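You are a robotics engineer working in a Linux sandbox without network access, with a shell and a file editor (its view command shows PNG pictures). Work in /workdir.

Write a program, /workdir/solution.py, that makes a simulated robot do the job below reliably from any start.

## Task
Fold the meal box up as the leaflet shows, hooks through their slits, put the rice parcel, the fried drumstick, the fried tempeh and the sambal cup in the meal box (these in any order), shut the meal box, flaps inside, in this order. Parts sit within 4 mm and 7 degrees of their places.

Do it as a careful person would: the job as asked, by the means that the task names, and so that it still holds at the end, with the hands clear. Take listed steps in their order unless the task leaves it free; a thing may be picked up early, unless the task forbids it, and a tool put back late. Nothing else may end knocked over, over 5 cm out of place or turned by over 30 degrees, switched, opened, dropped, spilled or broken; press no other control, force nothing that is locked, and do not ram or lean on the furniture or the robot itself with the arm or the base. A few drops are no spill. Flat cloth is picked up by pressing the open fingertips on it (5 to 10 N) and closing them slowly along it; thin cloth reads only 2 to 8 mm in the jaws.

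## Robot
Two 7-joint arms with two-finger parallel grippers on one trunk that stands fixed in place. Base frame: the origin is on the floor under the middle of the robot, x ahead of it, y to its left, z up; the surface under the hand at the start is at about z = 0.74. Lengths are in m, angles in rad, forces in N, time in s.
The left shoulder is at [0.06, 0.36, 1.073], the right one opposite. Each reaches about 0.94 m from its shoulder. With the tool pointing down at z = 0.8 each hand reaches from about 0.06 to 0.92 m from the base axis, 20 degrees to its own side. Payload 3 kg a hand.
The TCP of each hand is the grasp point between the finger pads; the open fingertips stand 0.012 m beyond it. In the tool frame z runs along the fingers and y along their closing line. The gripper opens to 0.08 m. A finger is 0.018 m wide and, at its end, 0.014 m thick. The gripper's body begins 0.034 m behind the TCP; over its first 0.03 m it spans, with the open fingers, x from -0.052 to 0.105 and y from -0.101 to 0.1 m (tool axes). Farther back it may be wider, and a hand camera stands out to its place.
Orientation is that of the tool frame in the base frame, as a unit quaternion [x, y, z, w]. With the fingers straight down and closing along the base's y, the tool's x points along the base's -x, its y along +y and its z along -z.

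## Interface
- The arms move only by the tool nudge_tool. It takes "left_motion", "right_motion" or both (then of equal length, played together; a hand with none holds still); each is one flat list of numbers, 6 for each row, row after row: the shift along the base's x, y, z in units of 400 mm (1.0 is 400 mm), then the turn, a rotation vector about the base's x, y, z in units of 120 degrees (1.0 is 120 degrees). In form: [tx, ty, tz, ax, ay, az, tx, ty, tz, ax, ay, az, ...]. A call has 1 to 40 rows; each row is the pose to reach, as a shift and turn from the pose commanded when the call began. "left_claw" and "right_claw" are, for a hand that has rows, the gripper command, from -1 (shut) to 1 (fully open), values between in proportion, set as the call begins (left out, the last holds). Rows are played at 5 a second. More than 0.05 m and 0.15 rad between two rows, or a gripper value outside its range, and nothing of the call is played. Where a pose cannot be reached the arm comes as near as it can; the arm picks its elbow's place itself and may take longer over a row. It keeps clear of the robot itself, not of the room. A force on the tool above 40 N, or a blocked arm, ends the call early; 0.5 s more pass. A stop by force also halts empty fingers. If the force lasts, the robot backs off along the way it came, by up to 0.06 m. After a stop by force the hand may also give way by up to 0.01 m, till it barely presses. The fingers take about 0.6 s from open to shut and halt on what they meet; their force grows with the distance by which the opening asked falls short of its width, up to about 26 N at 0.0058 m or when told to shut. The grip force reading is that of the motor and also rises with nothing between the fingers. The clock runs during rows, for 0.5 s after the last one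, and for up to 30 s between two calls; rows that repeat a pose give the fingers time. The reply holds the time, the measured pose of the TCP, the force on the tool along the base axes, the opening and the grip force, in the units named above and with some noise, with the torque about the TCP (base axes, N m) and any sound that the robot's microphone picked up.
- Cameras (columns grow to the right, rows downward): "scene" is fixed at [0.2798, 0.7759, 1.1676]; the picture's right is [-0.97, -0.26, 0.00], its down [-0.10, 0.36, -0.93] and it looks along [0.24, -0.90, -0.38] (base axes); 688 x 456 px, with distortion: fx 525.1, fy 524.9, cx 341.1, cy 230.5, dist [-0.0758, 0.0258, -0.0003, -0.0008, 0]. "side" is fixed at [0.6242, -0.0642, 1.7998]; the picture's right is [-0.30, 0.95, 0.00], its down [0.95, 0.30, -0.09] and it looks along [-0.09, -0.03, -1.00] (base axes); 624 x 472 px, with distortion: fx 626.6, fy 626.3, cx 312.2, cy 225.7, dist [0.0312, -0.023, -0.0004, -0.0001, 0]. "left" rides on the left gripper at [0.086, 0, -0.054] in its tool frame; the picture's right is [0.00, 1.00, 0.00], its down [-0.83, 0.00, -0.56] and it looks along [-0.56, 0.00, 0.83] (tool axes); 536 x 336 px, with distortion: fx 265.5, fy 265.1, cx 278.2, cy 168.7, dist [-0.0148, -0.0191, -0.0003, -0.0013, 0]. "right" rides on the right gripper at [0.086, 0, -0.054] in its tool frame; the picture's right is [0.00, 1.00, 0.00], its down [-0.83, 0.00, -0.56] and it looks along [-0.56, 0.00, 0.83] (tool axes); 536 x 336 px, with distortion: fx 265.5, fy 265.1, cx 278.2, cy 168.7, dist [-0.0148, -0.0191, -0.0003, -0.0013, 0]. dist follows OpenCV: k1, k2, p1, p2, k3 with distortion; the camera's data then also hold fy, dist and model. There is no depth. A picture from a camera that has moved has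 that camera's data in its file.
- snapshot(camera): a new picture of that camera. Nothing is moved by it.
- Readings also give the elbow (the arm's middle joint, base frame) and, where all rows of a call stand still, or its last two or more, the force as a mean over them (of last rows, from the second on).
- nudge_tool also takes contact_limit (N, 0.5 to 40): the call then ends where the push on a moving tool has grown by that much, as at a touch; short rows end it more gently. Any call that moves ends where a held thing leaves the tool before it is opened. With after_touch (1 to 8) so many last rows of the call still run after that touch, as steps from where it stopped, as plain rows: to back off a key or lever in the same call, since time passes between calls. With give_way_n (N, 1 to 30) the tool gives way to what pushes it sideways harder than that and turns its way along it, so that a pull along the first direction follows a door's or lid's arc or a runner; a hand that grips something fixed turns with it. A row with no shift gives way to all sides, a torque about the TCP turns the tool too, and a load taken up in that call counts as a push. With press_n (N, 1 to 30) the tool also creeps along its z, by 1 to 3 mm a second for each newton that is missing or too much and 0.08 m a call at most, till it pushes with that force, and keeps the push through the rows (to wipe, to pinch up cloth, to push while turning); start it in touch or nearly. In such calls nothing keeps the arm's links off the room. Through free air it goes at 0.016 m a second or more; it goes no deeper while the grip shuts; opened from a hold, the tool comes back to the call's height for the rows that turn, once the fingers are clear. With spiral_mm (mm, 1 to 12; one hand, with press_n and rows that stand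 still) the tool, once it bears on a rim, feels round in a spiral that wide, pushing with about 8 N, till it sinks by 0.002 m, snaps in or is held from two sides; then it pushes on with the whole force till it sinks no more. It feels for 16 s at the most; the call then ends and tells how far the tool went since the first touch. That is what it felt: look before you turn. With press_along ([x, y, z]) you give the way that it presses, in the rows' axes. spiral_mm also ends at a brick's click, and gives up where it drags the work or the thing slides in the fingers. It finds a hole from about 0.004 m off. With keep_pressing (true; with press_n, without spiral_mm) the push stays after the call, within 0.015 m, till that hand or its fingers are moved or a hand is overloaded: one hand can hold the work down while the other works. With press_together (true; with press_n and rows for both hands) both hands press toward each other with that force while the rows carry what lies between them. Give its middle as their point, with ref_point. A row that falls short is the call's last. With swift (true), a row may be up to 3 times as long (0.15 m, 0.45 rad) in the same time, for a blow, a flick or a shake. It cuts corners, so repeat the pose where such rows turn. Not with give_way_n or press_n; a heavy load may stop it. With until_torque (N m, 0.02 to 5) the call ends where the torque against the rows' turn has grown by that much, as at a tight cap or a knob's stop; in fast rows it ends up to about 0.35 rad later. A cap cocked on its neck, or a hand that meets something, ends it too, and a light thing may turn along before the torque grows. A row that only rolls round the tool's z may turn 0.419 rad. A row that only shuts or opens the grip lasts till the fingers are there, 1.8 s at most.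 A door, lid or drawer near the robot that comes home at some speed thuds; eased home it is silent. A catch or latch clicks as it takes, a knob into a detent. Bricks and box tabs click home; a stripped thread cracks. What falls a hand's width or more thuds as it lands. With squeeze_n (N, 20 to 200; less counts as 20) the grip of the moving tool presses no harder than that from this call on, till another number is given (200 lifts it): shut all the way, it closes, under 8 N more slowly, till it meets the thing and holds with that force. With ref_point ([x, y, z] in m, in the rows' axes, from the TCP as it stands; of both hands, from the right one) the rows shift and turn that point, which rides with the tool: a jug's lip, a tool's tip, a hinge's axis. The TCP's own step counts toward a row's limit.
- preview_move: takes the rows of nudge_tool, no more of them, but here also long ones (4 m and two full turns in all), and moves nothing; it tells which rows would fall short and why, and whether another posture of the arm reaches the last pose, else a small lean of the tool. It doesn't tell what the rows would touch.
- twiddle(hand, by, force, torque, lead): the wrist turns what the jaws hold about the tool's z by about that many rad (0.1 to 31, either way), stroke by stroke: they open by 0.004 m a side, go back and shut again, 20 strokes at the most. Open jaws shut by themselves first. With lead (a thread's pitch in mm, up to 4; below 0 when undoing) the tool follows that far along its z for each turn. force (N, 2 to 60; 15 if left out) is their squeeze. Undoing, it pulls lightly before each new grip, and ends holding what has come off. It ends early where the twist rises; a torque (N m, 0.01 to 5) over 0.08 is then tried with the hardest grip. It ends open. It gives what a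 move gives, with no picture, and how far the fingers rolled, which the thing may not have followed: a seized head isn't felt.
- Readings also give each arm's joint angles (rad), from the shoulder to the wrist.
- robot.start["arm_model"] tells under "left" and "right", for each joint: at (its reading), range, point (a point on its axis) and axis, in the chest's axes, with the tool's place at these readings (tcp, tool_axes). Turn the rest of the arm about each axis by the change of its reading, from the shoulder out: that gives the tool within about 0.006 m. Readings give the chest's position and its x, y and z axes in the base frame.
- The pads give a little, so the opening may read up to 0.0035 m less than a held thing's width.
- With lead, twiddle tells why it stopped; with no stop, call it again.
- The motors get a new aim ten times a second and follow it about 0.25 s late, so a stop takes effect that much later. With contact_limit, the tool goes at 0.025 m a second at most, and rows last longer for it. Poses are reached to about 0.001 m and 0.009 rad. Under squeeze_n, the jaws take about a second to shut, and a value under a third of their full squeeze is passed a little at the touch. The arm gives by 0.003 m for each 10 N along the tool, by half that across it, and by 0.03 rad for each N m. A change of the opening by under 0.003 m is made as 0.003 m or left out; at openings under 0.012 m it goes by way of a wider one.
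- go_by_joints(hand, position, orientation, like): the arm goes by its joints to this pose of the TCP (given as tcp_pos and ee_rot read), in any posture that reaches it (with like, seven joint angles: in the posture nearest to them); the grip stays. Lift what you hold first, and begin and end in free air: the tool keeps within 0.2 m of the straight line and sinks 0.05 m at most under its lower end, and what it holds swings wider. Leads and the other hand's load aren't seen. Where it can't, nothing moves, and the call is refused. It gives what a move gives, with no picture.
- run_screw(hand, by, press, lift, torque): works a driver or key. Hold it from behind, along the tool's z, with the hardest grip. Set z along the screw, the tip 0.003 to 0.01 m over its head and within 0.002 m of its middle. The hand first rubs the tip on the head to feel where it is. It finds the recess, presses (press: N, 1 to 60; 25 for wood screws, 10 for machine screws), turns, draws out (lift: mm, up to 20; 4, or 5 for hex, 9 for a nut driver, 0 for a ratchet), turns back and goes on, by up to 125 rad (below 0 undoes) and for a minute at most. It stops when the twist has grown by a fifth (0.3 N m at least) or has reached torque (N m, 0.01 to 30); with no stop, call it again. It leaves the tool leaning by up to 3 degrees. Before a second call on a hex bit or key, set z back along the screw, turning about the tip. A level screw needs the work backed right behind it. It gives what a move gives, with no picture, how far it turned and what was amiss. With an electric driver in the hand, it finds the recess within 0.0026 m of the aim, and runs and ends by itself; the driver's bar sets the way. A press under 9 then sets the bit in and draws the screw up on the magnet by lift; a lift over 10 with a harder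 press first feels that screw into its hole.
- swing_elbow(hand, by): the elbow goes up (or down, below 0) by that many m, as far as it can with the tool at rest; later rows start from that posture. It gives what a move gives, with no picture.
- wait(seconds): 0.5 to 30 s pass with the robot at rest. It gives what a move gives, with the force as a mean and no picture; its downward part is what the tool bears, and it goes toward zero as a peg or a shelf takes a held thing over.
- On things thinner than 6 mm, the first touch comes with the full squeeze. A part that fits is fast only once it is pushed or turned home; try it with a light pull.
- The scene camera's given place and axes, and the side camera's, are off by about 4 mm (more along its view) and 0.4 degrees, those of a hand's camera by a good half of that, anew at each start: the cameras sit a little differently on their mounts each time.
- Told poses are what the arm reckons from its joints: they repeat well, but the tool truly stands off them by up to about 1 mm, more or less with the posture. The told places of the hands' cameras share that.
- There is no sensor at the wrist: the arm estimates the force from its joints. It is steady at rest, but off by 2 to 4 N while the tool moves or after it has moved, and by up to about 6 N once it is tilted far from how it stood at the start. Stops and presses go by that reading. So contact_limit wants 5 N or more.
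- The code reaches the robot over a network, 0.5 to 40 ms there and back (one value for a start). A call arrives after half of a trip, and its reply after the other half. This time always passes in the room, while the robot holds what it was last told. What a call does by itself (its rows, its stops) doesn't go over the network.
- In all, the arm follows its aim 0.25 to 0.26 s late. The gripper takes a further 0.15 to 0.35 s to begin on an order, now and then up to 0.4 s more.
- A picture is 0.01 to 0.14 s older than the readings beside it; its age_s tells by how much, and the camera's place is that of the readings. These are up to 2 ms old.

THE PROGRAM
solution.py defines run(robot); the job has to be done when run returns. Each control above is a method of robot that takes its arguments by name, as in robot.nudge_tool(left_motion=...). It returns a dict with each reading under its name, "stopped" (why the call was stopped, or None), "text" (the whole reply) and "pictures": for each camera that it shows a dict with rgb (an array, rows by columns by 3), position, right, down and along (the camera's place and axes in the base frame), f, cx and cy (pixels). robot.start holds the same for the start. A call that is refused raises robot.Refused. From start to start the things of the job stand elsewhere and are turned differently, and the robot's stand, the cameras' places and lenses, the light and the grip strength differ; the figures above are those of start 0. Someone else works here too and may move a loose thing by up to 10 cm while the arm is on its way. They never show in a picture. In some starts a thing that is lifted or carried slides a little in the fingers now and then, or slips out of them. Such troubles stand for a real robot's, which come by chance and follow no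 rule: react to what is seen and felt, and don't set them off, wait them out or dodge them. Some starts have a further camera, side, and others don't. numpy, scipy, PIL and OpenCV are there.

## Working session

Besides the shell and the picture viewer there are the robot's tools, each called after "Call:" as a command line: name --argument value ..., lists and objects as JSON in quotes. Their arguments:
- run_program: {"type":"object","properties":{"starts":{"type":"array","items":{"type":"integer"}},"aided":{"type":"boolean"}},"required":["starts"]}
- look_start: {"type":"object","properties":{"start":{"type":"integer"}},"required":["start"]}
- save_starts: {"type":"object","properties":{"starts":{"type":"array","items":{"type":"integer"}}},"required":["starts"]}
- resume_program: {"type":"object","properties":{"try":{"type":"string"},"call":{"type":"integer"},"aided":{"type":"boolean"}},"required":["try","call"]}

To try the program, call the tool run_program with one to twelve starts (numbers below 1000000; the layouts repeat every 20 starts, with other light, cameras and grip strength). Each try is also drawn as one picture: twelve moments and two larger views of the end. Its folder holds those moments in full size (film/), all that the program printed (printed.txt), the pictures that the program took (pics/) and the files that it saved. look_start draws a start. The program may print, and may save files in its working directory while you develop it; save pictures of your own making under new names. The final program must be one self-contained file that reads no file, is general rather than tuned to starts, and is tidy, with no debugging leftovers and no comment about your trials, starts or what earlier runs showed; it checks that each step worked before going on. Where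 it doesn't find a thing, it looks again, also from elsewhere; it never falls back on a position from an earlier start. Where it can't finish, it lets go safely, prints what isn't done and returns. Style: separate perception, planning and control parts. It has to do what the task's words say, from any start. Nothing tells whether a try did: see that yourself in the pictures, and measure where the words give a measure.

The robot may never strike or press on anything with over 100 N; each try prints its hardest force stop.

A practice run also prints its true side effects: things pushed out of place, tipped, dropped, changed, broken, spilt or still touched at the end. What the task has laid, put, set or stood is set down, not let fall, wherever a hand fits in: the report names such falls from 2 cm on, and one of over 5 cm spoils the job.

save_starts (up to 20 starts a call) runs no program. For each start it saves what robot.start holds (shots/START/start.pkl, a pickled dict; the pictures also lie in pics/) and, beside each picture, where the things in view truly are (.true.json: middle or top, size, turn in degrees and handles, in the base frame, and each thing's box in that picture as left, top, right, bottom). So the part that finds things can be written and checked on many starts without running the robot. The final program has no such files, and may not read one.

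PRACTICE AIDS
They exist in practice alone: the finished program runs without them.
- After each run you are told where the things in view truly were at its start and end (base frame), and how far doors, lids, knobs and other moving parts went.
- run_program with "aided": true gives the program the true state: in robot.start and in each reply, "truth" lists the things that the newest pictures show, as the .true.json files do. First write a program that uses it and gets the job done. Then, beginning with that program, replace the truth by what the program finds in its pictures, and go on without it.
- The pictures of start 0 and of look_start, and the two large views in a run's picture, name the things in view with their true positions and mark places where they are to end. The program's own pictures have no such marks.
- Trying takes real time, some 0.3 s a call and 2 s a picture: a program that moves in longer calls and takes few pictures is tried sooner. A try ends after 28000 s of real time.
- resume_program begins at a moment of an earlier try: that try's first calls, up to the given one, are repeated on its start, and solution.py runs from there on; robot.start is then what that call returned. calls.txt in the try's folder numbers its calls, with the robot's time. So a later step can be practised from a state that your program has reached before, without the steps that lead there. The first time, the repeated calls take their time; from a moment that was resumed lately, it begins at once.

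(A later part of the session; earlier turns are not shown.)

```bash
cd /workdir && cat dev/job.py
```

```text
class Bench:
    """The arms and the hands' cameras, and what they have shown of the table and the box."""

    def __init__(self, robot):
        self.robot, self.arms = robot, Arms(robot)
        self.mounts = {hand: Pose() for hand in HANDS}
        self.table = None
        self.box = Box(flat_pose(600, 0, TABLE, 0), dict.fromkeys(PANELS, 0))
        self.doubts = {}
        self.holder = None

    def side_of(self, hand):
        return hand if self.box.frame.yaw > 0 else -hand

    def nearer_hand(self):
        return LEFT if self.box.frame.p[1] > 0 else RIGHT

    def is_at(self, place, distance, angle):
        offset = place.inverse() @ self.box.frame
        return np.linalg.norm(offset.p) < distance and abs(offset.yaw) < angle

    def believe(self, box):
        self.box, self.arms.frame = box, box.frame

    def expect(self, angles):
        self.believe(self.box.folded(angles))

    def view(self, hand):
        name = HANDS[hand]
        if not self.arms.still:
            self.arms.wait(0.5)
        reply = self.robot.snapshot(camera=name)
        parts = [self.arms.measured(each).apply(part)
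                 for each in HANDS for part in hand_blocks(self.arms.gap(each), whole=each != hand)]
        trace_view(self, hand, reply, parts)  #DEV
        return View(hand, reply["pictures"][name], self.mounts, parts, self.arms.offsets[hand])

    def look(self, *hands, within=np.inf, **search):
        """See where the box is, and settle the doubts about its creases."""
        views, before = [self.view(hand) for hand in hands], self.box.frame
        box = locate_box(views, self.box, self.doubts, **search)
        trace_look(self, views, box, self.doubts)  #DEV
        if not box:
            raise Setback("the box is not to be seen")
        self.believe(box)
        self.doubts = {}
        if not self.is_at(before, within, within):
            raise Setback("the box has moved")
        return views

    def over(self, hand, pose, height=110):
        """Waypoints that take a hand up, across and down to pose."""
        return [self.arms.aim(hand).lifted_to(height), pose.lifted_to(height), pose.at(150)]

    def send_off(self, goals, height, gaps=None):
        if self.holder and self.holder[0] in goals:
            self.holder = None
        self.arms.move({hand: [self.arms.aim(hand).lifted_to(height), goal] for hand, goal in goals.items()}, gaps)
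        for hand in goals:
            self.settle(hand)

    def settle(self, hand, wide=False):
        self.arms.settle(hand, elbow_spread(hand, self.box.frame, wide))

    def withdraw(self, *hands):
        """Take hands to where they see the box from their own sides."""
        height = 200 if self.box.angles["wall", BACK] < 20 else 260
        self.send_off({hand: lookout(self.side_of(hand), height) for hand in hands}, height - 90)

    def inspect(self, *hands):
        self.withdraw(*hands)
        if len(hands) == 2:
            self.doubts |= {tab: (35, 90) for tab in TABS if self.box.angles[tab] > 72}
        self.look(*hands)

    def go_high(self, *hands, vantage=VANTAGES[0]):
        """Take hands to where they overlook the whole table."""
        self.send_off({hand: self.arms.frame.inverse() @ survey_pose(hand, vantage) for hand in hands}, 260)

    def survey(self):
        """Search the whole table for the box, from one vantage after another."""
        for vantage in VANTAGES:
            with suppress(Setback):
                self.go_high(*HANDS, vantage=vantage)
                self.arms.move({hand: [] for hand in HANDS}, dict.fromkeys(HANDS, 80))
                return self.look(*HANDS, reach=320, swing=180)
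        raise Setback("the box is nowhere to be seen")

    def let_go(self):
        """Loosen any grip, and draw each hand out along its fingers and up."""
        self.holder = None
        for hand in 2 * list(HANDS):
            with suppress(Setback):
                if self.arms.pose(hand).p[2] < 220:
                    self.arms.go(hand, gap=max(20, self.arms.gap(hand) + 6))
                    out = self.arms.pose(hand) @ Pose((0, 0, -50), speed=80)
                    self.arms.go(hand, out, out.lifted_to(260))

    def recover(self):
        """After a setback: untangle the arms, and see afresh where the box is and how it stands."""
        for hand in HANDS:
            with suppress(Setback):
                self.arms.go_by_joints(hand, survey_pose(hand, VANTAGES[0]), EASY_POSTURE)
        doubts = self.doubts
        if self.box.angles["wall", BACK] > 75:
            doubts = self.doubts = {"lid": (-30, 50), "tuck": (-30, 60)} | doubts
        self.survey()
        if doubts:
            self.doubts = doubts
            self.inspect(*HANDS)


class Task:
    """One thing to be achieved: what it is, what to do for it, and how to tell that it is done."""

    def __init__(self, aim, act, is_done, tries=6):
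        self.aim, self.act, self.is_done, self.tries = aim, act, is_done, tries

    def achieve(self, bench):
        shaken = False
        for attempt in range(self.tries + 1):
            try:
                if shaken:
                    bench.recover()
                    shaken = False
                if self.is_done():
                    return True
                if attempt < self.tries:
                    trace_task(self, bench, attempt)  #DEV
                    self.act()
            except Setback as setback:
                print(f"Setback in trying to {self.aim}: {setback}")
                log('SETBACK', setback)  #DEV
                bench.let_go()
                shaken = True
        return False


class Stage:
    """A part of the job."""

    def __init__(self, bench):
        self.bench, self.arms = bench, bench.arms

    def angle(self, name):
        return self.bench.box.angles[name]

    def folding(self, aim, name, least, act, *arguments):
        return Task(aim, partial(act, *arguments), lambda: self.angle(name) > least)

    def hooking(self, aim, act):
        return Task(aim, act, lambda: not self.open_corners(), 10)

    def open_corners(self):
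        return [tab[1:] for tab in TABS if self.angle(tab) < 72]

    def squeeze_corner(self):
        """On the upright box: press a tab home while the other hand presses on the tab opposite."""
        hand, end = self.open_corners()[0]

        def both(deeper, speed):
            self.arms.move({each: [upright_tab_pose(self.bench.side_of(each), end, deeper).at(speed)] for each in HANDS})
        hand = self.bench.side_of(hand)
        self.bench.inspect(*HANDS)
        self.bench.doubts = dict.fromkeys(TABS, (35, 90))
        self.arms.move({each: self.bench.over(each, upright_tab_pose(self.bench.side_of(each), end, -42)) for each in HANDS},
                       dict.fromkeys(HANDS, 20))
        self.arms.go(-hand, upright_tab_pose(self.bench.side_of(-hand), end, -1).at(40))
        both(0, 30)
        st(self.arms, 'squeeze 0', 1, -1)  #DEV
        both(4, 10)
        st(self.arms, 'squeeze 4', 1, -1)  #DEV
        both(-42, 60)
        st(self.arms, 'off')  #DEV
        self.bench.expect({("tab", side, end): 90 for side in HANDS})
        self.bench.inspect(*HANDS)


class Folder(Stage):
    """Folds the flat blank up into an open box."""

    def __init__(self, bench):
        super().__init__(bench)
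        self.place = None
        self.calibrated = False
        self.rise = dict.fromkeys(HANDS, 0.5)

    def tasks(self):
        yield Task("find the blank and the table's edge", self.find_blank, lambda: self.place)
        yield Task("slide the blank to the table's edge", self.slide, lambda: self.bench.is_at(self.place, 9, 4), 9)
        yield Task("calibrate the cameras", self.calibrate, lambda: self.calibrated)
        for hand, word in HANDS.items():
            yield self.folding(f"fold up the {word} wall", ("side", hand), 86, self.fold_side, hand)
        for hand, word in reversed(HANDS.items()):
            for end, which in ENDS.items():
                yield self.folding(f"fold the {which} {word} hook", ("hook", hand, end), 70, self.fold_hook, hand, end)
            yield self.folding(f"crease the {word} wing", ("wing", hand), 20, self.crease_wing, hand)
            yield self.folding(f"bend the back {word} tab", ("tab", hand, BACK), 45, self.bend_back_tab, hand)
        yield self.hooking("hook in the four corners", self.lock_corner)
        yield Task("turn the box round", partial(turn_box, self.bench), partial(is_turned, self.bench))

    def find_blank(self):
        views = self.bench.survey()
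        self.bench.believe(fit_box(views, self.bench.box.folded({"lid": 0}), mounts=self.bench.mounts))
        table = Table(views)
        if table.edge:
            self.bench.table, self.place = table, folding_place(table)
            log('goal', table.edge, self.place.p)  #DEV

    def slide(self):
        """Press on the blank with the open fingers and take it along, slowly, lest it chatter."""
        hand, press, path = plan_slide(self.bench.table, self.bench.box, self.place)
        if len(path) < 2:
            raise Setback("the blank is out of reach")
        self.arms.go(hand, press.shifted(z=150), gap=80)
        self.bench.look(hand, within=15)
        self.arms.go(hand, press.shifted(z=14).at(150), press.at(12))
        self.arms.go(hand, *[(self.arms.frame.inverse() @ place @ press).at(11) for place in path[1:]])
        self.bench.believe(Box(path[-1], self.bench.box.angles))
        self.bench.go_high(hand)
        self.bench.look(*HANDS)

    def calibrate(self):
        """From how the blank appears, find how each camera sits on its hand and how the arms' reckonings differ."""
        seen = {}
        for hand in HANDS:
            views = []
            for pose in calibration_poses(hand):
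                self.arms.go(hand, pose)
                views.append(self.bench.view(hand))
            self.bench.send_off({hand: lookout(hand, out=300)}, 200)
            seen[hand] = calibrate_camera(views, self.bench.box, self.bench.mounts)
            trace_look(self.bench, views, seen[hand], None)  #DEV
        if not all(seen.values()) or np.linalg.norm(seen[LEFT].frame.p - seen[RIGHT].frame.p) > 6:
            raise Setback("the views of the blank do not agree")
        for hand in HANDS:
            self.arms.correct(hand, (seen[-hand].frame.p - seen[hand].frame.p) / 2)
        self.calibrated = True

    def hold(self, hand, y, wide=False):
        """Pin the blank to the table with the open fingers of one hand."""
        if not self.bench.is_at(self.place, 30, 12):
            self.bench.go_high(*HANDS)
            self.slide()
        if self.bench.holder == (hand, y, wide):
            return
        self.bench.withdraw(-hand)
        pose = holding_pose(hand, y)
        self.arms.go(hand, *self.bench.over(hand, pose.lifted_to(85), 85), gap=80)
        self.bench.settle(hand, wide)
        self.arms.go(hand, pose.shifted(z=14).at(150), pose.at(10))
        self.bench.holder = hand, y, wide
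        self.bench.look(-hand, within=10)

    def feel_card(self, hand, crease):
        """Touch the card near its edge, to learn how much higher the table is than the arm reckons."""
        out = crease.length - 5
        self.arms.go(hand, *self.bench.over(hand, crease.edge(out, 5), 40), crease.edge(out, 0).at(8), gap=0)
        self.rise[hand] = self.arms.pose(hand).p[2] - crease.edge(out, CARD).p[2]
        self.arms.go(hand, crease.edge(out, 3.5).at(30), crease.edge(out + 9, 3.5).at(50))

    def catch_edge(self, hand, crease):
        """Press the fingers against a panel's cut edge; returns how far from the crease they met it, if they did."""
        start, end = crease.length + 4, crease.length - 4
        up = aim = self.rise[hand] + 0.4
        for _ in range(5):
            self.arms.go(hand, crease.edge(start, up + 2).at(100), crease.edge(start, up).at(5),
                         crease.edge(start - 3, aim).at(8), crease.edge(end, aim).at(8))
            offset = self.arms.pose(hand).p - crease.edge(0, up).p
            met = offset @ crease.frame.R[:, 0]
            st(self.arms, f'caught up {up:.1f} aim {aim:.1f} du {met - crease.length:.1f}', hand)  #DEV
            if offset[2] > 0.45:
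                aim -= min(offset[2], 0.8)
            elif met < end + 2:
                end = met - 3.5
            else:
                return met
        return None

    def prise(self, hand, crease, angle):
        """Lift a flat panel by friction on its cut edge."""
        met = self.catch_edge(hand, crease)
        if not met:
            raise Setback("the fingers do not catch the edge of the card")
        radius, up = met - 3.5, self.rise[hand] + 0.4
        self.arms.go(hand, *[crease.edge(radius * cos(a), radius * sin(a) + up).at(25) for a in steps(0, angle, 7)[1:]])
        st(self.arms, 'prised', hand)  #DEV

    def loosen_wall(self, hand, crease):
        """Bend a wall up so that it springs back to where a finger fits under it."""
        self.feel_card(hand, crease)
        self.prise(hand, crease, 42)
        if np.linalg.norm(self.arms.pose(hand).p - self.arms.aim(hand).p) < 1.3:
            raise Setback("the wall slipped off the fingers")
        self.arms.go(hand, crease.edge(64, 36).at(100))

    def fold_side(self, hand):
        """Fold a side wall almost flat onto the floor, so that it springs back to upright."""
        name = "side", hand
        crease = Crease(name, 0)
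        self.hold(-hand, 40)
        self.bench.doubts = {name: (0, 120)}
        if self.angle(name) < 12:
            self.loosen_wall(hand, crease)
        else:
            self.arms.go(hand, crease.edge(64, 36), gap=0)
        onward = [crease.on_face(46, a).at(100) for a in (105, 120, 135, 150, 160, 164, 167, 168)]
        self.arms.go(hand, *crease.sweep(90), *onward)
        st(self.arms, 'top', hand)  #DEV
        self.arms.wait(0.6)
        self.arms.go(hand, *[crease.on_face(46, a).at(100) for a in (150, 130, 110, 90, 75)], crease.edge(14, 75))
        self.bench.expect({name: 91})
        self.bench.inspect(hand)

    def fold_hook(self, hand, end):
        """Roll a hook right over onto its tab, so that it springs back to square."""
        name = "hook", hand, end
        crease = Crease(name, 76 * end, 18)
        self.hold(-hand, 0, wide=True)
        self.bench.doubts = {name: (0, 50)}
        if self.angle(name) < 25:
            self.feel_card(hand, crease)
        else:
            self.arms.go(hand, *self.bench.over(hand, crease.edge(16, 4), 40), gap=0)
        shift = (self.catch_edge(hand, crease) or crease.length) - crease.length
        rise = self.rise[hand]
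        way = [crease.edge(8 * cos(a) + shift, 8 * sin(a) + rise).at(10) for a in (15, 30, 45, 60)]
        way += [crease.edge(8 * cos(a) + shift, 8 * sin(a) + rise + 1, 18 * (180 - a) / 120).at(12)
                for a in (75, 90, 105, 120, 135, 150, 160, 168, 176)]
        self.arms.go(hand, *way)
        st(self.arms, 'hook', hand)  #DEV
< truncated lines 333-432 >
...shifted(-80 * hand, -15, 60), lookout(-hand))
        self.bench.inspect(*HANDS)


def is_turned(bench):
    return bench.is_at(packing_place(bench.table, bench.box.frame), 35, 10)


def turn_box(bench):
    """Take the box by a side wall and set it with its lid away, so that the forearms need not pass over that."""
    arms, frame = bench.arms, bench.box.frame
    goal = packing_place(bench.table, frame)
    hand = bench.nearer_hand()
    swing = wrap(goal.yaw - frame.yaw - 90 * hand) + 90 * hand
    grip = Pose((87.5 * bench.side_of(hand), -18, 59), hand_axes(-90))
    bench.go_high(-hand)
    arms.go(hand, grip.shifted(80 * bench.side_of(hand), -15, 100), grip.shifted(z=30), grip.at(80), gap=20)
    arms.pinch(hand)
    shift = frame.inverse().apply(goal.p)
    way = [flat_pose(*shift[:2] * t, 2, swing * t) @ grip for t in steps(0, 1, 8 / max(abs(swing), 40))]
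    arms.go(hand, *way, way[-1].shifted(z=-2))
    bench.believe(Box(goal, bench.box.angles))
    arms.go(hand, gap=20)
    arms.go(hand, grip.shifted(z=30).at(100), grip.shifted(0, -20, 60), Pose((-200 * hand, -40, 160), grip.R))
    bench.inspect(*HANDS)


class Packer(Stage):
    """Puts the foods in the open box."""

    def __init__(self, bench):
        super().__init__(bench)
        self.packed = {}

    def tasks(self):
        for food in SPOTS:
            yield Task(f"put the {food.name} in the box", partial(self.pack, food), partial(self.packed.get, food))

    def pack(self, food):
        if not is_turned(self.bench):
            turn_box(self.bench)
        hand, grip = self.approach(food)
        asked = self.grasp(hand, food, grip)
        try:
            self.put_in(hand, food, asked)
        except Setback as setback:
            print(f"Setback in carrying the {food.name}: {setback}")
            log('SETBACK', setback)  #DEV
            if self.holds(hand, asked) and food not in self.packed:
                self.put_back(hand, food, grip)
        self.take_stock(hand, food)
        for each, azimuth in SHOVES:
            if each in self.packed and CUP not in self.packed:
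                self.shove(hand, each, azimuth)

    def search(self, food):
        """Look over the table for a food, from one vantage after another."""
        around_box = (MAP_X[:, None] > self.bench.table.edge) & ~cells_near(self.bench.box.frame.p, 100)
        for vantage in VANTAGES:
            self.bench.go_high(*HANDS, vantage=vantage)
            ratings = {}
            for view in self.bench.look(*HANDS):
                ratings |= FoodFinder(view, food).find(around_box & cells_near((60, 360 * view.hand), 800))
            if ratings:
                return best_rated(ratings)
        raise Setback(f"the {food.name} is nowhere to be seen")

    def approach(self, food):
        """Come down over a food, looking again on the way; returns the hand and its grip in the base frame."""
        pose = self.search(food)
        hand = LEFT if pose.p[1] > self.bench.box.frame.p[1] else RIGHT
        self.bench.send_off({-hand: lookout(self.bench.side_of(-hand), out=225)}, 260)
        grip, height, travel = plan_grip(hand, food, pose), 150, 230
        for _ in range(6):
            hover = self.arms.frame.inverse() @ grip.shifted(z=height)
            self.arms.go(hand, *self.bench.over(hand, hover, travel), gap=80)
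            if height > 100:
                self.bench.settle(hand)
            pose = best_rated(FoodFinder(self.bench.view(hand), food).find(cells_near(pose.p, 140)))
            if not pose:
                break
            before, grip = grip, plan_grip(hand, food, pose)
            still = np.linalg.norm(grip.p - before.p) < height / 10
            if still and height < 100:
                return hand, grip
            height, travel = (60, 0) if still else (150, 150)
        raise Setback(f"the {food.name} is not where it was seen")

    def holds(self, hand, asked):
        return self.arms.gap(hand) > asked + 0.6

    def grasp(self, hand, food, grip):
        """Close gently on a food; returns the opening that was asked for, which the food keeps the fingers from."""
        grip = self.arms.frame.inverse() @ grip
        self.arms.go(hand, grip.shifted(z=50), grip.shifted(z=26).at(100), gap=food.width + 22)
        self.arms.go(hand, grip.at(25), contact_limit=7)
        if self.arms.pose(hand).p[2] > grip.p[2] + 3:
            raise Setback("the fingers have come down on something")
        for asked in food.width - vec(4.5, 7.5, 10.5):
            self.arms.go(hand, gap=asked)
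            log('grasp', asked, self.arms.gap(hand), self.arms.read(hand, 'grasp_force'))  #DEV
            if self.holds(hand, asked + 0.6):
                return asked
        raise Setback(f"the fingers have missed the {food.name}")

    def put_in(self, hand, food, asked):
        held = food_grip(food).inverse()
        spot = Packing(food, self.packed).spot(held)
        ahead = spot.shifted(y=-18, z=78)
        beside = ahead.shifted(230 * self.bench.side_of(hand) - ahead.p[0])
        self.arms.go(hand, self.arms.aim(hand).shifted(z=40).at(100), beside, ahead, carrying=True)
        self.bench.look(-hand, within=20)
        log('spot', spot.p, round(spot.yaw + 90), 'held', ferr(food, self.arms.measured(hand) @ held))  #DEV
        self.arms.go(hand, ahead, spot.shifted(z=66).at(80), carrying=True)
        self.arms.go(hand, spot.at(25), contact_limit=7, carrying=True)
        st(self.arms, f'down {self.arms.pose(hand).p[2] - spot.p[2]:.1f} gap {self.arms.gap(hand):.1f}', hand)  #DEV
        if not self.holds(hand, asked):
            raise Setback("it has slipped out")
        if self.arms.pose(hand).p[2] > spot.p[2] + 14:
            raise Setback("something is in its way")
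        self.arms.go(hand, gap=food.width + 5)
        self.packed[food] = spot @ held
        self.arms.go(hand, spot.shifted(z=60).at(80))

    def over_lid(self, hand, pose):
        return [self.arms.aim(hand).shifted(y=-15).lifted_to(240), pose.lifted_to(240), pose.at(150)]

    def put_back(self, hand, food, grip):
        grip = self.arms.frame.inverse() @ grip
        self.arms.go(hand, *self.over_lid(hand, grip.shifted(z=15)))
        self.arms.go(hand, grip.at(25), contact_limit=7)
        self.arms.go(hand, gap=food.width + 15)

    def shove(self, hand, food, azimuth):
        """Push a food aside with the shut fingers, to make room for the next."""
        way = Packing(food, self.packed).shove(self.packed[food], azimuth)
        log('shove', azimuth, way and [p.p[:2] for p in way])  #DEV
        if not way:
            return
        start, touch, end = way
        self.arms.go(hand, self.arms.aim(hand).shifted(y=-35), start.shifted(0, -18, 80), start.shifted(z=57).at(80), gap=0)
        self.arms.go(hand, start.shifted(z=22).at(80))
        self.arms.go(hand, start.at(25), end.at(20), contact_limit=7)
        st(self.arms, 'shoved', hand)  #DEV
        direction = vec(cos(azimuth), sin(azimuth), 0)
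        reached = self.arms.aim(hand)
        self.packed[food] = self.packed[food].shifted(*direction * max((reached.p - touch.p) @ direction, 0))
        clear = reached.shifted(*-3 * direction)
        self.arms.go(hand, clear, clear.shifted(z=57).at(80))
        self.take_stock(hand, food)

    def take_stock(self, hand, newest):
        """Look into the box from above, to see what lies where."""
        pose = Pose((0, 10, 185), hand_axes(-90, -12))
        self.arms.go(hand, *self.over_lid(hand, pose), gap=80)
        view, _ = self.bench.look(hand, -hand)
        frame = self.bench.box.frame
        cells = frame.inverse().apply(np.stack(np.broadcast_arrays(MAP_X[:, None], MAP_Y, TABLE), axis=-1))
        inside = (np.abs(cells[..., 0]) < 76) & (np.abs(cells[..., 1]) < 46)
        for food in {**self.packed, newest: None}:
            if food in self.packed:
                allowed = inside & cells_near(frame.apply(self.packed[food].p), 20)
            else:
                allowed = inside & ~np.any([cells_near(frame.apply(each.p), 35) for each in self.packed.values()], axis=0)
            seen = best_rated(FoodFinder(view, food).find(allowed))
            if seen:
                self.packed[food] = frame.inverse() @ seen
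        trace_stock(self)  #DEV


class Closer(Stage):
    """Shuts the lid with its three flaps inside."""

    def tasks(self):
        yield from self.preparations()
        yield Task("shut the lid with its flaps inside", self.shut, self.is_shut, 8)

    def preparations(self):
        yield self.hooking("hook in any corner that has come loose", self.squeeze_corner)
        for hand, word in HANDS.items():
            yield self.folding(f"fold in the {word} wing", ("wing", -hand), 70, self.fold_wing, hand)
        yield self.folding("crease the tuck flap", "tuck", 22, self.crease_tuck_flap)
        yield self.folding("bend the lid forward", "lid", 25, self.bend_lid)

    def lid(self):
        """How far the lid leans forward of upright."""
        return self.angle(("wall", BACK)) + self.angle("lid") - 90

    def are_in(self, *flaps):
        return all(self.angle(flap) > 70 for flap in flaps)

    def is_shut(self):
        return self.lid() > 87.5 and self.are_in("tuck", *WINGS) and not self.open_corners()

    def inspect_flaps(self):
        """Look from higher up than usual, as the fingers would hide the top of the upright lid."""
        self.bench.send_off({hand: lookout(-hand, 340) for hand in HANDS}, 170)
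        self.bench.look(*HANDS)

    def take_lid(self, hand):
        """Pinch the tuck flap and hold the lid upright by it."""
        if not is_turned(self.bench) and self.lid() < 10:
            turn_box(self.bench)
        self.bench.doubts = {"lid": (-10, 20)}
        self.bench.inspect(*HANDS)
        way = [tuck_grip_pose(-hand, lid, self.angle("tuck")).at(100) for lid in steps(self.lid(), 0, 8)]
        self.arms.go(hand, way[0] @ Pose((0, 0, -50)), way[0], gap=30)
        self.arms.pinch(hand)
        self.bench.doubts = {"lid": (-10, 30), "tuck": (-10, 60)}
        self.arms.go(hand, *way)

    def fold_wing(self, hand):
        """Pinch a wing almost flat against the lid, so that it springs back to just past square."""
        way = [wing_pose(-hand, *stage) for stage in
               ((-45, 4), (-22, 4), (-16, 4), (-11, 10), (-4, 13), (2, 13.5), (12, 13.5), (17, 10))]
        self.take_lid(-hand)
        self.bench.doubts[("wing", -hand)] = 20, 100
        self.arms.go(hand, way[0], gap=0)
        self.arms.go(hand, way[1].at(25), gap=16)
        st(self.arms, 'by wing', hand, -hand)  #DEV
        self.arms.go(hand, *[pose.at(20) for pose in way[2:-1]])
        st(self.arms, f'slot {self.arms.gap(hand):.1f}', hand, -hand)  #DEV
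        self.arms.go(hand, *3 * [way[-1].at(15)], gap=0)
        st(self.arms, f'hem {self.arms.gap(hand):.1f} {self.arms.read(hand, "grasp_force")}', hand, -hand)  #DEV
        self.arms.go(hand, gap=56)
        st(self.arms, 'open', hand, -hand)  #DEV
        self.arms.go(hand, way[0].at(100))
        self.arms.go(-hand, gap=30)
        self.arms.go(-hand, self.arms.aim(-hand).shifted(z=50))
        self.bench.expect({("wing", -hand): 93})
        self.inspect_flaps()

    def crease_tuck_flap(self):
        """Pinch the flap and roll it forward, with the farther hand, whose wrist has more room for that."""
        hand = -self.bench.nearer_hand()
        self.take_lid(hand)
        self.arms.go(hand, *[tuck_grip_pose(-hand, 0, a) for a in steps(self.angle("tuck"), 90, 8)])
        st(self.arms, 'rolled', hand)  #DEV
        self.arms.go(hand, *[tuck_grip_pose(-hand, 0, a) for a in steps(82, 40, 8)])
        self.arms.go(hand, gap=30)
        self.arms.go(hand, self.arms.aim(hand) @ Pose((0, 0, -45)), lookout(-hand))
        self.bench.expect({"tuck": 35})
        self.inspect_flaps()

    def bend_lid(self):
        """Push the lid well forward, so that it springs back to where a hand fits in behind the box."""
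        way = [lid_push_pose(-LEFT, lid).at(70) for lid in steps(-6, 66, 7)]
        self.bench.withdraw(*HANDS)
        self.bench.doubts = {"lid": (0, 50), "tuck": (15, 60)}
        self.arms.go(LEFT, way[0].shifted(z=65), *way, gap=0)
        st(self.arms, 'lid bent', LEFT)  #DEV
        self.arms.go(LEFT, *[pose.at(150) for pose in way[:3:-1]], way[4].shifted(z=65), lookout(-LEFT))
        self.bench.expect({"lid": 32})
        self.bench.inspect(*HANDS)

    def shut(self):
        """Take up the shutting from wherever the lid and its flaps stand."""
        hand = -self.bench.nearer_hand()
        for task in self.preparations():
            if not task.is_done():
                return task.act()
        self.bench.doubts = {"lid": (20, 95), "tuck": (-20, 45)}
        if self.lid() < 78 or not self.are_in("tuck"):
            self.tuck_in(hand)
        else:
            self.arms.go(hand, *self.bench.over(hand, tucking_pose(-hand, 70, self.lid() - 8, -68, 64), 165), gap=70)
        self.steer(hand, 70, (85, -68, 61), (88, -68, 60.5), (90.3, -68, 60), speed=10)
        self.bench.expect(dict.fromkeys(("lid", "tuck"), 90))
        self.bench.inspect(*HANDS)

    def steer(self, hand, gap, *stages, speed=30):
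        self.arms.go(hand, *[tucking_pose(-hand, gap, *stage).at(speed) for stage in stages], gap=gap)
        st(self.arms, f'tuck {vec(*stages[-1])} {self.arms.gap(hand):.1f}', hand)  #DEV

    def tuck_in(self, hand):
        """The front finger steers the flap in as the rear one lowers the lid; the other hand backs the box."""
        behind, stages = backing_pose(hand, 14), plan_tuck(self.angle("tuck"))
        round_box = [behind.shifted(190 * hand, 0, 130), behind.shifted(150 * hand, 0, 40)]
        first = tucking_pose(-hand, 56, *stages[0])
        way = [first.shifted(*lid_point(lid, 0, 98, 0) - lid_point(62, 0, 98, 0)).at(70)
               for lid in steps(min(self.lid(), 62) - 10, 62, 7)]
        self.arms.go(hand, *self.bench.over(hand, way[0], 225), *way, gap=56)
        st(self.arms, 'on lid', hand)  #DEV
        self.arms.go(-hand, *round_box, behind, backing_pose(hand, 0).at(30), gap=80)
        st(self.arms, 'backed', -hand)  #DEV
        self.steer(hand, 56, *stages)
        if np.linalg.norm(self.arms.pose(hand).p - self.arms.aim(hand).p) > 7:
            raise Setback("the tuck flap has jammed")
        self.steer(hand, 56, (70, -49.5, 66), (75, -53.5, 63), (78, -55, 62.5), (82, -57, 62))
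        self.steer(hand, 70, (82, -68, 61), speed=20)
        self.arms.go(-hand, behind.at(60), *reversed(round_box))


def run(robot):
    bench = Bench(robot)
    tasks = [task for stage in (Folder, Packer, Closer) for task in stage(bench).tasks()]
    tasks = trace_start(bench, tasks)  #DEV
    while tasks and tasks[0].achieve(bench):
        tasks.pop(0)
    if tasks:
        bench.let_go()
        print("Not done:", "; ".join(task.aim for task in tasks))
    else:
        print("The meal box is folded, filled and shut.")
    trace_end(bench)  #DEV
```

```bash
cd /workdir && sed -n 330,435p dev/job.py; cat dev/mk.py; cat dev/S
```

```text
                for a in (75, 90, 105, 120, 135, 150, 160, 168, 176)]
        self.arms.go(hand, *way)
        st(self.arms, 'hook', hand)  #DEV
        self.arms.wait(0.5)
        self.arms.go(hand, crease.edge(-6, 25, 0).at(60))
        self.bench.expect({name: 90})
        self.bench.inspect(hand)

    def crease_wing(self, hand):
        """Start the fold of a wing of the lid, which hangs over the table's edge."""
        name = "wing", hand
        self.hold(-hand, 56, wide=True)
        crease = wing_crease(self.bench.table, self.bench.box.frame, hand)
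        self.bench.doubts = {name: (0, 60)}
        self.arms.go(hand, *self.bench.over(hand, crease.edge(34, -10), 40), crease.edge(20.5, -10).at(12), gap=0)
        met = (self.arms.pose(hand).p - crease.edge(0, -10).p) @ crease.frame.R[:, 0]
        radius = met - 4.5
        st(self.arms, f'met {met:.1f}', hand)  #DEV
        self.arms.go(hand, *[crease.edge(radius * cos(a) + 2.3, radius * sin(a) - 10).at(12) for a in steps(0, 72, 8)])
        st(self.arms, 'top', hand)  #DEV
        self.arms.go(hand, crease.edge(32, 11).at(60))
        self.bench.expect({name: 34})
        self.bench.inspect(hand)

    def bend_back_tab(self, hand):
        """Loosen the tab by its hook, then raise it by its corner, so as not to bend the hook open."""
        name = "tab", hand, BACK
        by_hook, crease = Crease(name, 88), Crease(name, 103)
        self.hold(-hand, 56, wide=True)
        self.bench.doubts = {name: (0, 75)}
        self.arms.go(hand, *self.bench.over(hand, by_hook.edge(46, 5), 40), gap=0)
        if self.angle(name) < 15:
            self.prise(hand, by_hook, 56)
            self.arms.go(hand, by_hook.edge(46, 28).at(60))
            st(self.arms, 'loose', hand)  #DEV
        self.arms.go(hand, *crease.sweep(88), *[crease.on_face(30, a).at(60) for a in (100, 112, 120, 125)])
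        st(self.arms, 'tab', hand)  #DEV
        self.arms.go(hand, *[crease.on_face(30, a) for a in (110, 90, 70, 55)], crease.edge(42, 42).at(100))
        self.bench.expect({name: 62})
        self.bench.inspect(hand)

    def lock_corner(self):
        """Bring a corner's tab round the side wall till its hook clicks through the slit."""
        hand, end = self.open_corners()[0]
        first = (-hand, end) in self.open_corners()
        if self.angle(("wall", BACK)) > 75:
            self.squeeze_corner()
        elif end == FRONT:
            self.lock_front_corner(hand, first)
        else:
            self.lock_tipped_corner(self.bench.nearer_hand())

    def press_home(self, hand, end, way):
        """Push a tab well past the click of its hook, as a hook that has only just caught works loose."""
        self.arms.clicks = 0
        self.arms.go(hand, *way)
        st(self.arms, 'pressed', hand, -hand)  #DEV
        if self.arms.clicks:
            self.bench.expect({("wall", end): 90, ("tab", hand, end): 90})

    def lock_front_corner(self, hand, first):
        self.hold(-hand, 56)
        self.bench.doubts = {("wall", FRONT): (0, 95), ("tab", hand, FRONT): (0, 90)}
        slack = -1.6 if first else 3
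        if first:
            self.arms.go(hand, Pose((120 * hand, -110, 130), hand_axes(90)))
            if self.angle(("wall", FRONT)) < 12:
                self.loosen_wall(hand, Crease(("wall", FRONT), 40 * hand, 0, 1))
            crease = Crease(("wall", FRONT), 87.3 * hand, -10, 1)
            self.arms.go(hand, crease.edge(62, 36).at(60), *crease.sweep(88), gap=60)
        else:
            self.arms.go(hand, *self.bench.over(hand, corner_pose(hand, 0, slack).shifted(y=-12)), gap=60)
        approach = [corner_pose(hand, a, slack).at(40) for a in (0, 15, 30, 45, 60, 70, 78, 84, 90)]
        self.press_home(hand, FRONT, approach + [corner_pose(hand, 90, slack, 5).at(10)])
        self.arms.go(hand, approach[-1], approach[-1].shifted(15 * hand, -15).at(50))
        st(self.arms, 'off')  #DEV
        self.bench.inspect(*HANDS)

    def tip(self, hand, last):
        """Roll the gripped box on from where it is, and ease it down on the table."""
        first = min(range(92), key=lambda a: np.linalg.norm(tipping_pose(hand, a).R - self.arms.aim(hand).R))
        self.arms.go(hand, *[tipping_pose(hand, a).at(60 if abs(last - a) > 5 else 12) for a in steps(first, last, 5)])

    def lock_tipped_corner(self, hand):
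        """Roll the box onto its back wall with the other hand, and press the tab home while it lies so."""
        grip = tipping_pose(-hand, 0)
        self.bench.withdraw(*HANDS)
        self.bench.doubts = {("wall", BACK): (0, 95), ("tab", hand, BACK): (35, 90), "lid": (-5, 5)}
        self.bench.settle(-hand, wide=True)
        self.arms.go(-hand, grip.lifted_to(130), grip.shifted(z=35), grip.at(50), gap=30)
        self.arms.pinch(-hand)
        self.bench.believe(Box(tipping_place(self.bench.table, self.bench.box.frame), self.bench.box.angles))
        for _ in range(3):
            if (hand, BACK) in self.open_corners():
                with suppress(Setback):
                    self.tip(-hand, 91)
                    st(self.arms, 'tipped', -hand)  #DEV
                    self.arms.go(hand, *self.bench.over(hand, tipped_tab_pose(hand, -35)), gap=80)
                    self.press_home(hand, BACK, [tipped_tab_pose(hand, 0).at(30), tipped_tab_pose(hand, 4).at(10)])
                self.arms.go(hand, self.arms.aim(hand).shifted(35 * hand).at(100), lookout(hand))
        self.tip(-hand, 0)
        self.arms.go(-hand, gap=20)
        self.arms.go(-hand, grip.shifted(y=-15, z=30).at(100), grip.shifted(-80 * hand, -15, 60), lookout(-hand))
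        self.bench.inspect(*HANDS)


#!/usr/bin/env python3
"""mk.py files... : concatenates into solution.py, adds which_start(robot) for experiments"""
import sys,glob,json,re
F={}
for f in glob.glob('/workdir/shots/*/pics/000_scene.json'):
    F[int(f.split('/')[-3])]=json.load(open(f))['position']
src=''.join(open('/workdir/dev/'+f).read()+'\n' for f in 'geo.py see.py plan.py ctl.py job.py dbg.py'.split()+[a for a in sys.argv[1:] if a.endswith('.py')])
for f in sys.argv[1:]:
    if '=' in f: src+=f+'\n'
    if '@' in f:   # run@task : restores the state at the task's first attempt, prints the call to resume at
        r,n=f.split('@'); d=glob.glob(f'/workdir/runs/{r}*')[0] if '_' not in r else '/workdir/runs/'+r
        S=[s for s in map(eval,open(d+'/tasks.txt')) if s['n']==int(n)][0]; src+=f'\nRESUME.append({S!r})\n'
        print('resume',d,[l for l in open(d+'/calls.txt') if l[0].isdigit() and 'snapshot' not in l and float(l.split()[1])<=S['t']+.06][-1])
if 'which_start' in src:
    src+=f"\n_FP={F}\ndef which_start(robot):\n    p=robot.start['pictures']['scene']['position']\n    return min(_FP,key=lambda k:np.linalg.norm(p-_FP[k]))\n"
compile(src,'solution.py','exec')
open('/workdir/solution.py','w').write(src)
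import symtable,builtins
top=symtable.symtable(src,'solution.py','exec'); known={s.get_name() for s in top.get_symbols() if s.is_assigned() or s.is_imported() or s.is_namespace()}|set(dir(builtins))
def walk(t):
    for s in t.get_symbols():
        if s.is_global() and s.is_referenced() and s.get_name() not in known: print('UNDEFINED',s.get_name(),'in',t.get_name())
    for c in t.get_children(): walk(c)
walk(top)
#!/usr/bin/env python3
"""S [n] : short summary of the last n runs"""
import sys,glob,re,os,time
print(time.strftime('%H:%M'))
for d in sorted(glob.glob('/workdir/runs/*'))[-int((sys.argv+[1])[1]):]:
    print('#',d.split('/')[-1]); task=''; worst=[]; amin=(9,0)
    if not os.path.exists(d+'/log.txt'): continue
    for l in open(d+'/log.txt'):
        l=l.rstrip()
        if l.startswith('=='): task=l.split()[1]
        if re.search('RETRY|SETBACK|SHORT|^END|!! (?!heard: click|stopped)|refused',l): print('  ',task,l[:110])
        m=re.match(r'LOOK(\d+).* a(-?[\d.]+)( err\[(.*?)\] (\S+))?',l)
        if m and int(task)>2:
            amin=min(amin,(float(m[2]),m[1]))
            if m[3]: worst.append((max(*[abs(float(x)) for x in m[4].split()],1.5*abs(float(m[5]))),m[1]))
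    print('   worst',[(round(a,1),b) for a,b in sorted(worst)[:-5:-1]],'amin',amin)
```

```bash
cd /workdir && cat dev/plan.py
```

```text
# ======================================================================================
# Planning. With the lid toward the robot, the side x > 0 of the box is the left hand's,
# so a hand's number (+1 or -1) also names its side.
# ======================================================================================

FINGER_HALF_WIDTH = 9
POINTING_DOWN = np.diag([1.0, -1.0, -1.0])
VANTAGES = (350, 310), (370, 190), (480, 400)
EASY_POSTURE = vec(0, -0.5, 0.1, 2.4, 0, 1.2, 0)

# For each food, in the order of packing: how far along it the fingers grip, about where they set it down,
# and in which directions they then push it, as they cannot let go of it next to a wall.
GRIPS = {RICE: -4, TEMPEH: 0, DRUMSTICK: -20, CUP: 0}
SPOTS = {RICE: (29, 4), TEMPEH: (-21, 4), DRUMSTICK: (-35, -23), CUP: (10, -33)}
SHOVES = (RICE, 0), (RICE, 90), (TEMPEH, 0), (TEMPEH, 90), (DRUMSTICK, 180)


def hand_axes(azimuth, pitch=0):
    """Fingers down with the camera toward azimuth, then pitched so that the camera sinks."""
    return turn("z", azimuth) @ turn("y", pitch) @ POINTING_DOWN


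def outward(hand):
    return 90 - 90 * hand


def from_shoulder(hand, point):
    return point[:2] - vec(60, 360 * hand)


def bearing(hand, point):
    return heading(from_shoulder(hand, point))


def wrist_turn(hand, pose):
    """Roughly how far the last joint is from the middle of its range, for a pose in the base frame."""
    _, _, z, w = Rotation.from_matrix(pose.R @ POINTING_DOWN).as_quat()
    return wrap(2 * heading((w, z)) - 180 + 45 * hand - bearing(hand, pose.p))


def strain(hand, pose):
    """How near a pose in the base frame takes the arm to its limits, which lie at 1."""
    reach = np.linalg.norm(from_shoulder(hand, pose.p))
    return max(abs(wrist_turn(hand, pose)) / 155, reach / 790, -hand * pose.p[1] / 250)


def elbow_spread(hand, frame, wide=False):
    """The posture that keeps an arm's wrist out of the other's way, for a box at frame.

    Wide suits an arm that holds the blank while the other works nearer to the robot.
    """
    own_side = np.clip(hand * frame.p[1] / 150, 0, 1.1)
    return 0.9 + 0.9 * own_side if wide else 0.3 + 0.5 * own_side


def interpolate(hand, start, way):
    """Rows of allowed size through base-frame waypoints, turning the way round that the wrist can."""
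    rows = []
    for goal in way:
        twist = wrist_turn(hand, goal) - wrist_turn(hand, start) + bearing(hand, goal.p) - bearing(hand, start.p)
        tilt = Rotation.from_matrix(turn("z", -twist) @ goal.R @ start.R.T).as_rotvec()
        swing = abs(np.radians(twist)) + np.linalg.norm(tilt)
        need = max(max(np.linalg.norm(goal.p - start.p), 50 * swing) / (goal.speed / 5), swing / 0.145)
        count = max(1, int(np.ceil(need - 1e-6)))
        for t in np.arange(1, count + 1) / count:
            axes = turn("z", twist * t) @ Rotation.from_rotvec(tilt * t).as_matrix() @ start.R
            rows.append(Pose(start.p + (goal.p - start.p) * t, axes))
        start = goal
    return rows or [start]


def pushing(point, azimuth, lean=0, camera=-1):
    """The fingers' leading edge at point, pushing toward azimuth with their narrow faces.

    A positive lean puts the wrist ahead of the fingertips. The camera leads (+1) or trails (-1).
    """
    axes = hand_axes(azimuth + 90 - 90 * camera, camera * lean)
    return Pose(vec(*point) - axes @ (FINGER_HALF_WIDTH * camera, 0, TIP), axes)


def lookout(side, height=260, out=170):
    return Pose((out * side, 0, height), hand_axes(outward(side), 10))


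def calibration_poses(hand):
    """Places from which one camera sees the blank from three sides, from near and from far."""
    return [Pose((x * hand, y, z), hand_axes(outward(hand) + swing * hand, pitch)) for x, y, z, swing, pitch in
            ((-20, 75, 200, 110, 0), (-20, -75, 200, -110, 0), (70, -80, 150, 0, 0), (170, 110, 200, 0, 10))]


def survey_pose(hand, vantage):
    """In the base frame: high over the table, looking across it."""
    x, y = vantage
    return Pose((x, y * hand, TABLE + 420), hand_axes(180))


def roomiest(table, outline, yaw, near, inset=70):
    """The place close to near at which an outline, turned by yaw, keeps clear of the other things."""
    xs, ys = np.meshgrid(table.edge + np.arange(inset, 131, 5), np.arange(-250, 251, 5))
    places = np.column_stack([xs.ravel(), ys.ravel()])
    crowding = np.maximum(20 - table.room_at(places[:, None] + outline @ turn("z", yaw)[:2, :2].T), 0)
    cost = np.sum(crowding ** 2, axis=1) + np.sum((places - near) ** 2, axis=1) / 100
    return flat_pose(*places[cost.argmin()], TABLE, yaw)


def folding_place(table):
    """The lid hangs over the table's edge but the hooks do not, and the fingers have room round the blank."""
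    outline = vec(*[(share * np.interp(y, (-145, -95, -15), (140, 170, 175)), y)
                    for share in steps(-1, 1, 0.25) for y in steps(-145, 100, 16)])
    return roomiest(table, outline, 90, (table.edge + np.clip(520 - table.edge, 115, 130), 0), inset=100)


def tipping_place(table, frame):
    """Far enough from the table's edge for the back wall to bear on the table."""
    return frame.shifted(max(table.edge + 100 - frame.p[0], 0))


def packing_place(table, frame):
    """The lid is away from the robot, with room for a hand between it and the leaflet."""
    return flat_pose(table.edge + 100, frame.p[1], TABLE, -90)


def holding_pose(hand, y):
    """The open fingers pressed on the floor of the blank."""
    return Pose((55 * hand, y, TIP - 7), hand_axes(outward(hand), 4))


def plan_slide(table, box, goal):
    """A hand, where it is to press on the blank, and the places through which it can so take it toward goal."""
    frame = box.frame
    swing, path = wrap(goal.yaw - frame.yaw), [frame]
    if abs(swing) > 16:
        for by in steps(0, swing, 8)[:-1]:
            path.append(roomiest(table, RIM[::6, 1:3], frame.yaw + by, (0.8 * path[-1].p + 0.2 * goal.p)[:2]))
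    path = (path + [goal])[:15]

    def merit(choice):
        hand, press = choice
        strains = []
        for pose in (place @ press for place in path):
            x, camera_x = pose.p[0], pose.apply((107, 0, 0))[0]
            if strain(hand, pose) > 1 or x < table.edge + 60 or camera_x > max(table.edge + 350, x + 50):
                break
            strains.append(strain(hand, pose))
        return len(strains) - max(strains, default=0)

    # Pressed on a side wall the blank follows a turn well; pressed on its floor, it does little more than shift.
    choices = [(hand, Pose((102 * side, 0, TIP - 3), hand_axes(azimuth)))
               for hand in HANDS for side in HANDS for azimuth in (0, 180) if box.angles["side", side] < 8]
    best = max(choices or [(hand, holding_pose(hand, 56)) for hand in HANDS], key=merit)
    return *best, path[:int(np.ceil(merit(best)))]


class Crease:
    """Finger poses for folding a panel whose parent lies flat, at one place along its crease."""

    def __init__(self, name, place, lean=0, camera=-1):
        panel = PANELS[name]
        self.frame, self.length, self.lean, self.camera = panel.crease, panel.length, lean, camera
        self.along = place * np.sum(panel.crease.R[:, 1])

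    def edge(self, out, up, lean=None):
        """The leading edge so far out from the crease and so far above the table."""
        lean = self.lean if lean is None else lean
        return self.frame @ pushing((out, self.along, up - CARD / 2), 180, lean, self.camera)

    def on_face(self, radius, angle, rise=0, lean=None):
        """The leading edge on the outer face of the panel folded to angle."""
        half = CARD / 2
        return self.edge(radius * cos(angle) + half * sin(angle),
                         radius * sin(angle) - half * cos(angle) + half + rise, lean)

    def sweep(self, last):
        """The way of a finger that gets under a loosened panel and raises it to the last angle."""
        low = 4 + 2 * FINGER_HALF_WIDTH * sin(max(-self.lean, 0))
        arc = [self.edge(self.length * cos(a) + 1, max(self.length * sin(a) - 11, low)) for a in steps(14, last, 11)]
        return [pose.at(100) for pose in [self.edge(self.length + 5, low)] + arc]


def wing_crease(table, frame, side):
    """A wing's crease, at a place that is well beyond the table's edge."""
    return Crease(("wing", side), np.clip(frame.apply((125 * side, 0, 0))[0] - table.edge + 28, 160, 195), 15)


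def corner_pose(side, angle, slack, deeper=0):
    """One open finger behind the front wall and the other on its tab, folded to angle."""
    gap, radius, height = 60, 27, 34
    along, normal = vec(side * cos(angle), sin(angle)), vec(side * sin(angle), -cos(angle))
    on_tab = vec(side * 90.3, -58) + radius * along + (CARD / 2 - deeper) * normal
    wall_y = -58 - CARD / 2 - slack
    on_wall = vec(on_tab[0] - side * np.sqrt(gap ** 2 - (on_tab[1] - wall_y) ** 2), wall_y)
    return pushing((*(on_tab + on_wall) / 2, height), heading(on_tab - on_wall) + 90 * side, -10, 1)


def tipping_pose(hand, angle):
    """The grip on a side wall with the box rolled about the crease of its back wall."""
    axes = hand_axes(-90, 45)
    return PANELS["wall", BACK].fold(-angle) @ Pose(vec(87.5 * hand, -4, 46) - axes @ (0, 0, TIP), axes)


def tipped_tab_pose(hand, deeper):
    """One of the open fingers on a back tab while the box lies on its back wall."""
    return pushing((hand * (91 - deeper), 35, 30), outward(-hand), -22)


def upright_tab_pose(hand, end, deeper):
    """One of the fingers, 20 mm open, on a tab of the upright box, with the hand clear of the wing."""
    return pushing((hand * (91 - deeper), 19 * end, 42), outward(-hand), -31)


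def food_grip(food):
    """The hand in the food's frame, with the fingertips high enough to clear a tray's rim."""
    return Pose((0, GRIPS[food], 11 + TIP), hand_axes(-90))


def plan_grip(hand, food, pose):
    """Of the ways to grip a food that lies at pose, the easiest on the wrist; skewed where none is in its range."""
    grips = [pose @ flat_pose(0, 0, 0, yaw) @ food_grip(food) for yaw in range(0, 360, food.period)]
    grip = min(grips, key=lambda each: abs(wrist_turn(hand, each) - 30 * hand))
    wrist = wrist_turn(hand, grip)
    return Pose(grip.p, turn("z", np.clip(wrist, -155, 155) - wrist) @ grip.R)


def footprint(food, pose):
    return [cv2.convexHull(np.float32(pose.apply(part)[:, :2]))[:, 0] for part in food.parts]


class Packing:
    """The room that the walls, the hooks and the other foods leave for one food in the box."""

    def __init__(self, food, packed):
        free = np.zeros((200, 200), np.uint8)
        free[43:158, 13:188] = 1
        hooks = [rectangle(79 * side, 88 * side, 13 * end, 19 * end) for side in HANDS for end in ENDS]
        others = [part for other, pose in packed.items() if other is not food for part in footprint(other, pose)]
        for outline in hooks + others:
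            cv2.fillConvexPoly(free, np.round(vec(*outline) + 100).astype(np.int32), 0)
        self.food, self.room = food, ndimage.distance_transform_edt(free) - ndimage.distance_transform_edt(1 - free)

    def gaps(self, points):
        return read_at(self.room, points[:, :2] + 100)

    def spot(self, held):
        """The hand's pose for setting down the food, held at this pose in the tool frame."""
        jaw, usual = self.food.width / 2 + 2.5, vec(*SPOTS[self.food], 0)
        low = np.vstack([held.apply(np.insert(part, 2, 0, axis=1)) for part in footprint(self.food, Pose())]
                        + [block((-9, 0, 9), (-jaw - 15, -jaw, jaw, jaw + 15), (0,))])
        knuckles = block((-10.5, 10.5), (-jaw - 26, jaw + 26), (0,))
        body = block((-20,), (-100, 100), (0,)) + block((-52.5,), (-16, 16), (0,))

        def hand_at(x, y, swing):
            return Pose((x, y, 14 + TIP), hand_axes(swing - 90))

        def merit(choice):
            pose = hand_at(*choice)
            jam = max(np.max(np.abs(pose.apply(knuckles)[:, :2]) - (86, 56)), pose.apply(body)[:, 1].max() - 57, 0)
            return min(self.gaps(pose.apply(low)).min(), 5) - 10 * jam - np.abs(choice - usual) @ (0.05, 0.05, 0.02)

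        best = max((vec(x, y, swing) for x in range(-40, 41, 4) for y in range(-40, 5, 4)
                    for swing in range(-24, 25, 8)), key=merit)
        return hand_at(*max((best + step - (3, 3, 3) for step in np.ndindex(7, 7, 7)), key=merit))

    def shove(self, pose, azimuth):
        """Where the shut fingers come down, meet the food and stop in pushing it as far as there is room; or None."""
        way = vec(cos(azimuth), sin(azimuth))
        outline = np.vstack(footprint(self.food, pose))
        middle = pose.apply((0, GRIPS[self.food], 0))[:2]
        # Only the middle half of its breadth needs a free way; the rest may brush past its neighbours.
        core = (outline + middle + np.outer((outline - middle) @ way, way)) / 2
        distance = next(d for d in range(200) if self.gaps(core + (d + 1) * way).min() < min(d - 4, 4))
        touch = middle + way * (np.min((outline - middle) @ way) - np.abs(way) @ (12, FINGER_HALF_WIDTH))
        poses = [Pose((*np.clip(touch + d * way, (-59, -44), (59, 4)), 15 + TIP), hand_axes(-90))
                 for d in (-6, 0, distance)]
        fingers = poses[0].apply(block((-9, 9), (-14, 14), (0,)))
        fits = self.gaps(fingers).min() > 1 and (touch - poses[0].p[:2]) @ way > 3
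        return poses if fits and distance > 4 and np.linalg.norm(poses[1].p[:2] - touch) < 8 else None


def lid_point(angle, x, along, inward):
    """A point given from the lid's crease, with the lid so far forward of upright."""
    return vec(x, 59 - along * sin(angle) - inward * cos(angle), 58.75 + along * cos(angle) - inward * sin(angle))


def tuck_edge(lid, tuck):
    return lid_point(lid, 0, 114.5 + 28 * cos(tuck), 28 * sin(tuck))


def tuck_grip_pose(side, lid, tuck):
    """The jaws on the tuck flap, just above its crease."""
    grip = Pose((20 * side, 0, TIP + 5), hand_axes(outward(side)))
    return Pose(lid_point(lid, 0, 114.5, 0), turn("x", lid + tuck)) @ grip


def wing_pose(side, overlap, depth):
    """The front one of the fingers, 16 mm apart, so far inside the edge of the upright lid and ahead of it."""
    axes = hand_axes(outward(side), 40)
    return Pose(lid_point(0, (86.5 - overlap) * side, 80, depth) + axes @ (FINGER_HALF_WIDTH, -8 * side, -TIP), axes)


def lid_push_pose(side, lid):
    """The shut fingers on the outside of the lid."""
    return Pose(lid_point(lid, 0, 106, -CARD / 2) + (0, 14, TIP), hand_axes(outward(side)))


def backing_pose(side, clear):
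    """The open fingers behind the back wall."""
    return pushing((25 * side, 58 + clear, 46), -90, -32)


def tucking_pose(side, gap, lid, y, z, height=0):
    """The fingers so far apart: the front one's pad at (y, z), so high above its tip, and the rear one on the lid."""
    under_lid = (vec(0, y, z) - lid_point(lid, 0, 0, -CARD / 2)) @ (0, -cos(lid), -sin(lid))
    roll = turn("x", lid - 90 + np.degrees(np.arcsin(under_lid / np.hypot(gap, height))) + heading((gap, height)))
    return Pose((26 * side, y, z), roll) @ pushing((0, gap / 2, -height), outward(side), 8, 1)


def plan_tuck(tuck):
    """Stages for tucking_pose that fold the flap in along the arc of its edge, which would jam if it had to slide."""
    edges = [tuck_edge(62, angle) + (0, 2, 0) for angle in steps(min(tuck, 60) - 10, 106, 10)]
    return [(62, y, z, 12) for _, y, z in [edges[0] + (0, -14, 7)] + edges]
```

```bash
cd /workdir && python3 dev/mk.py && timeout 500 python3 dev/fake.py 10 | tail -3
```

```text
The meal box is folded, filled and shut.
calls 256 pics 99 time 593.9
```

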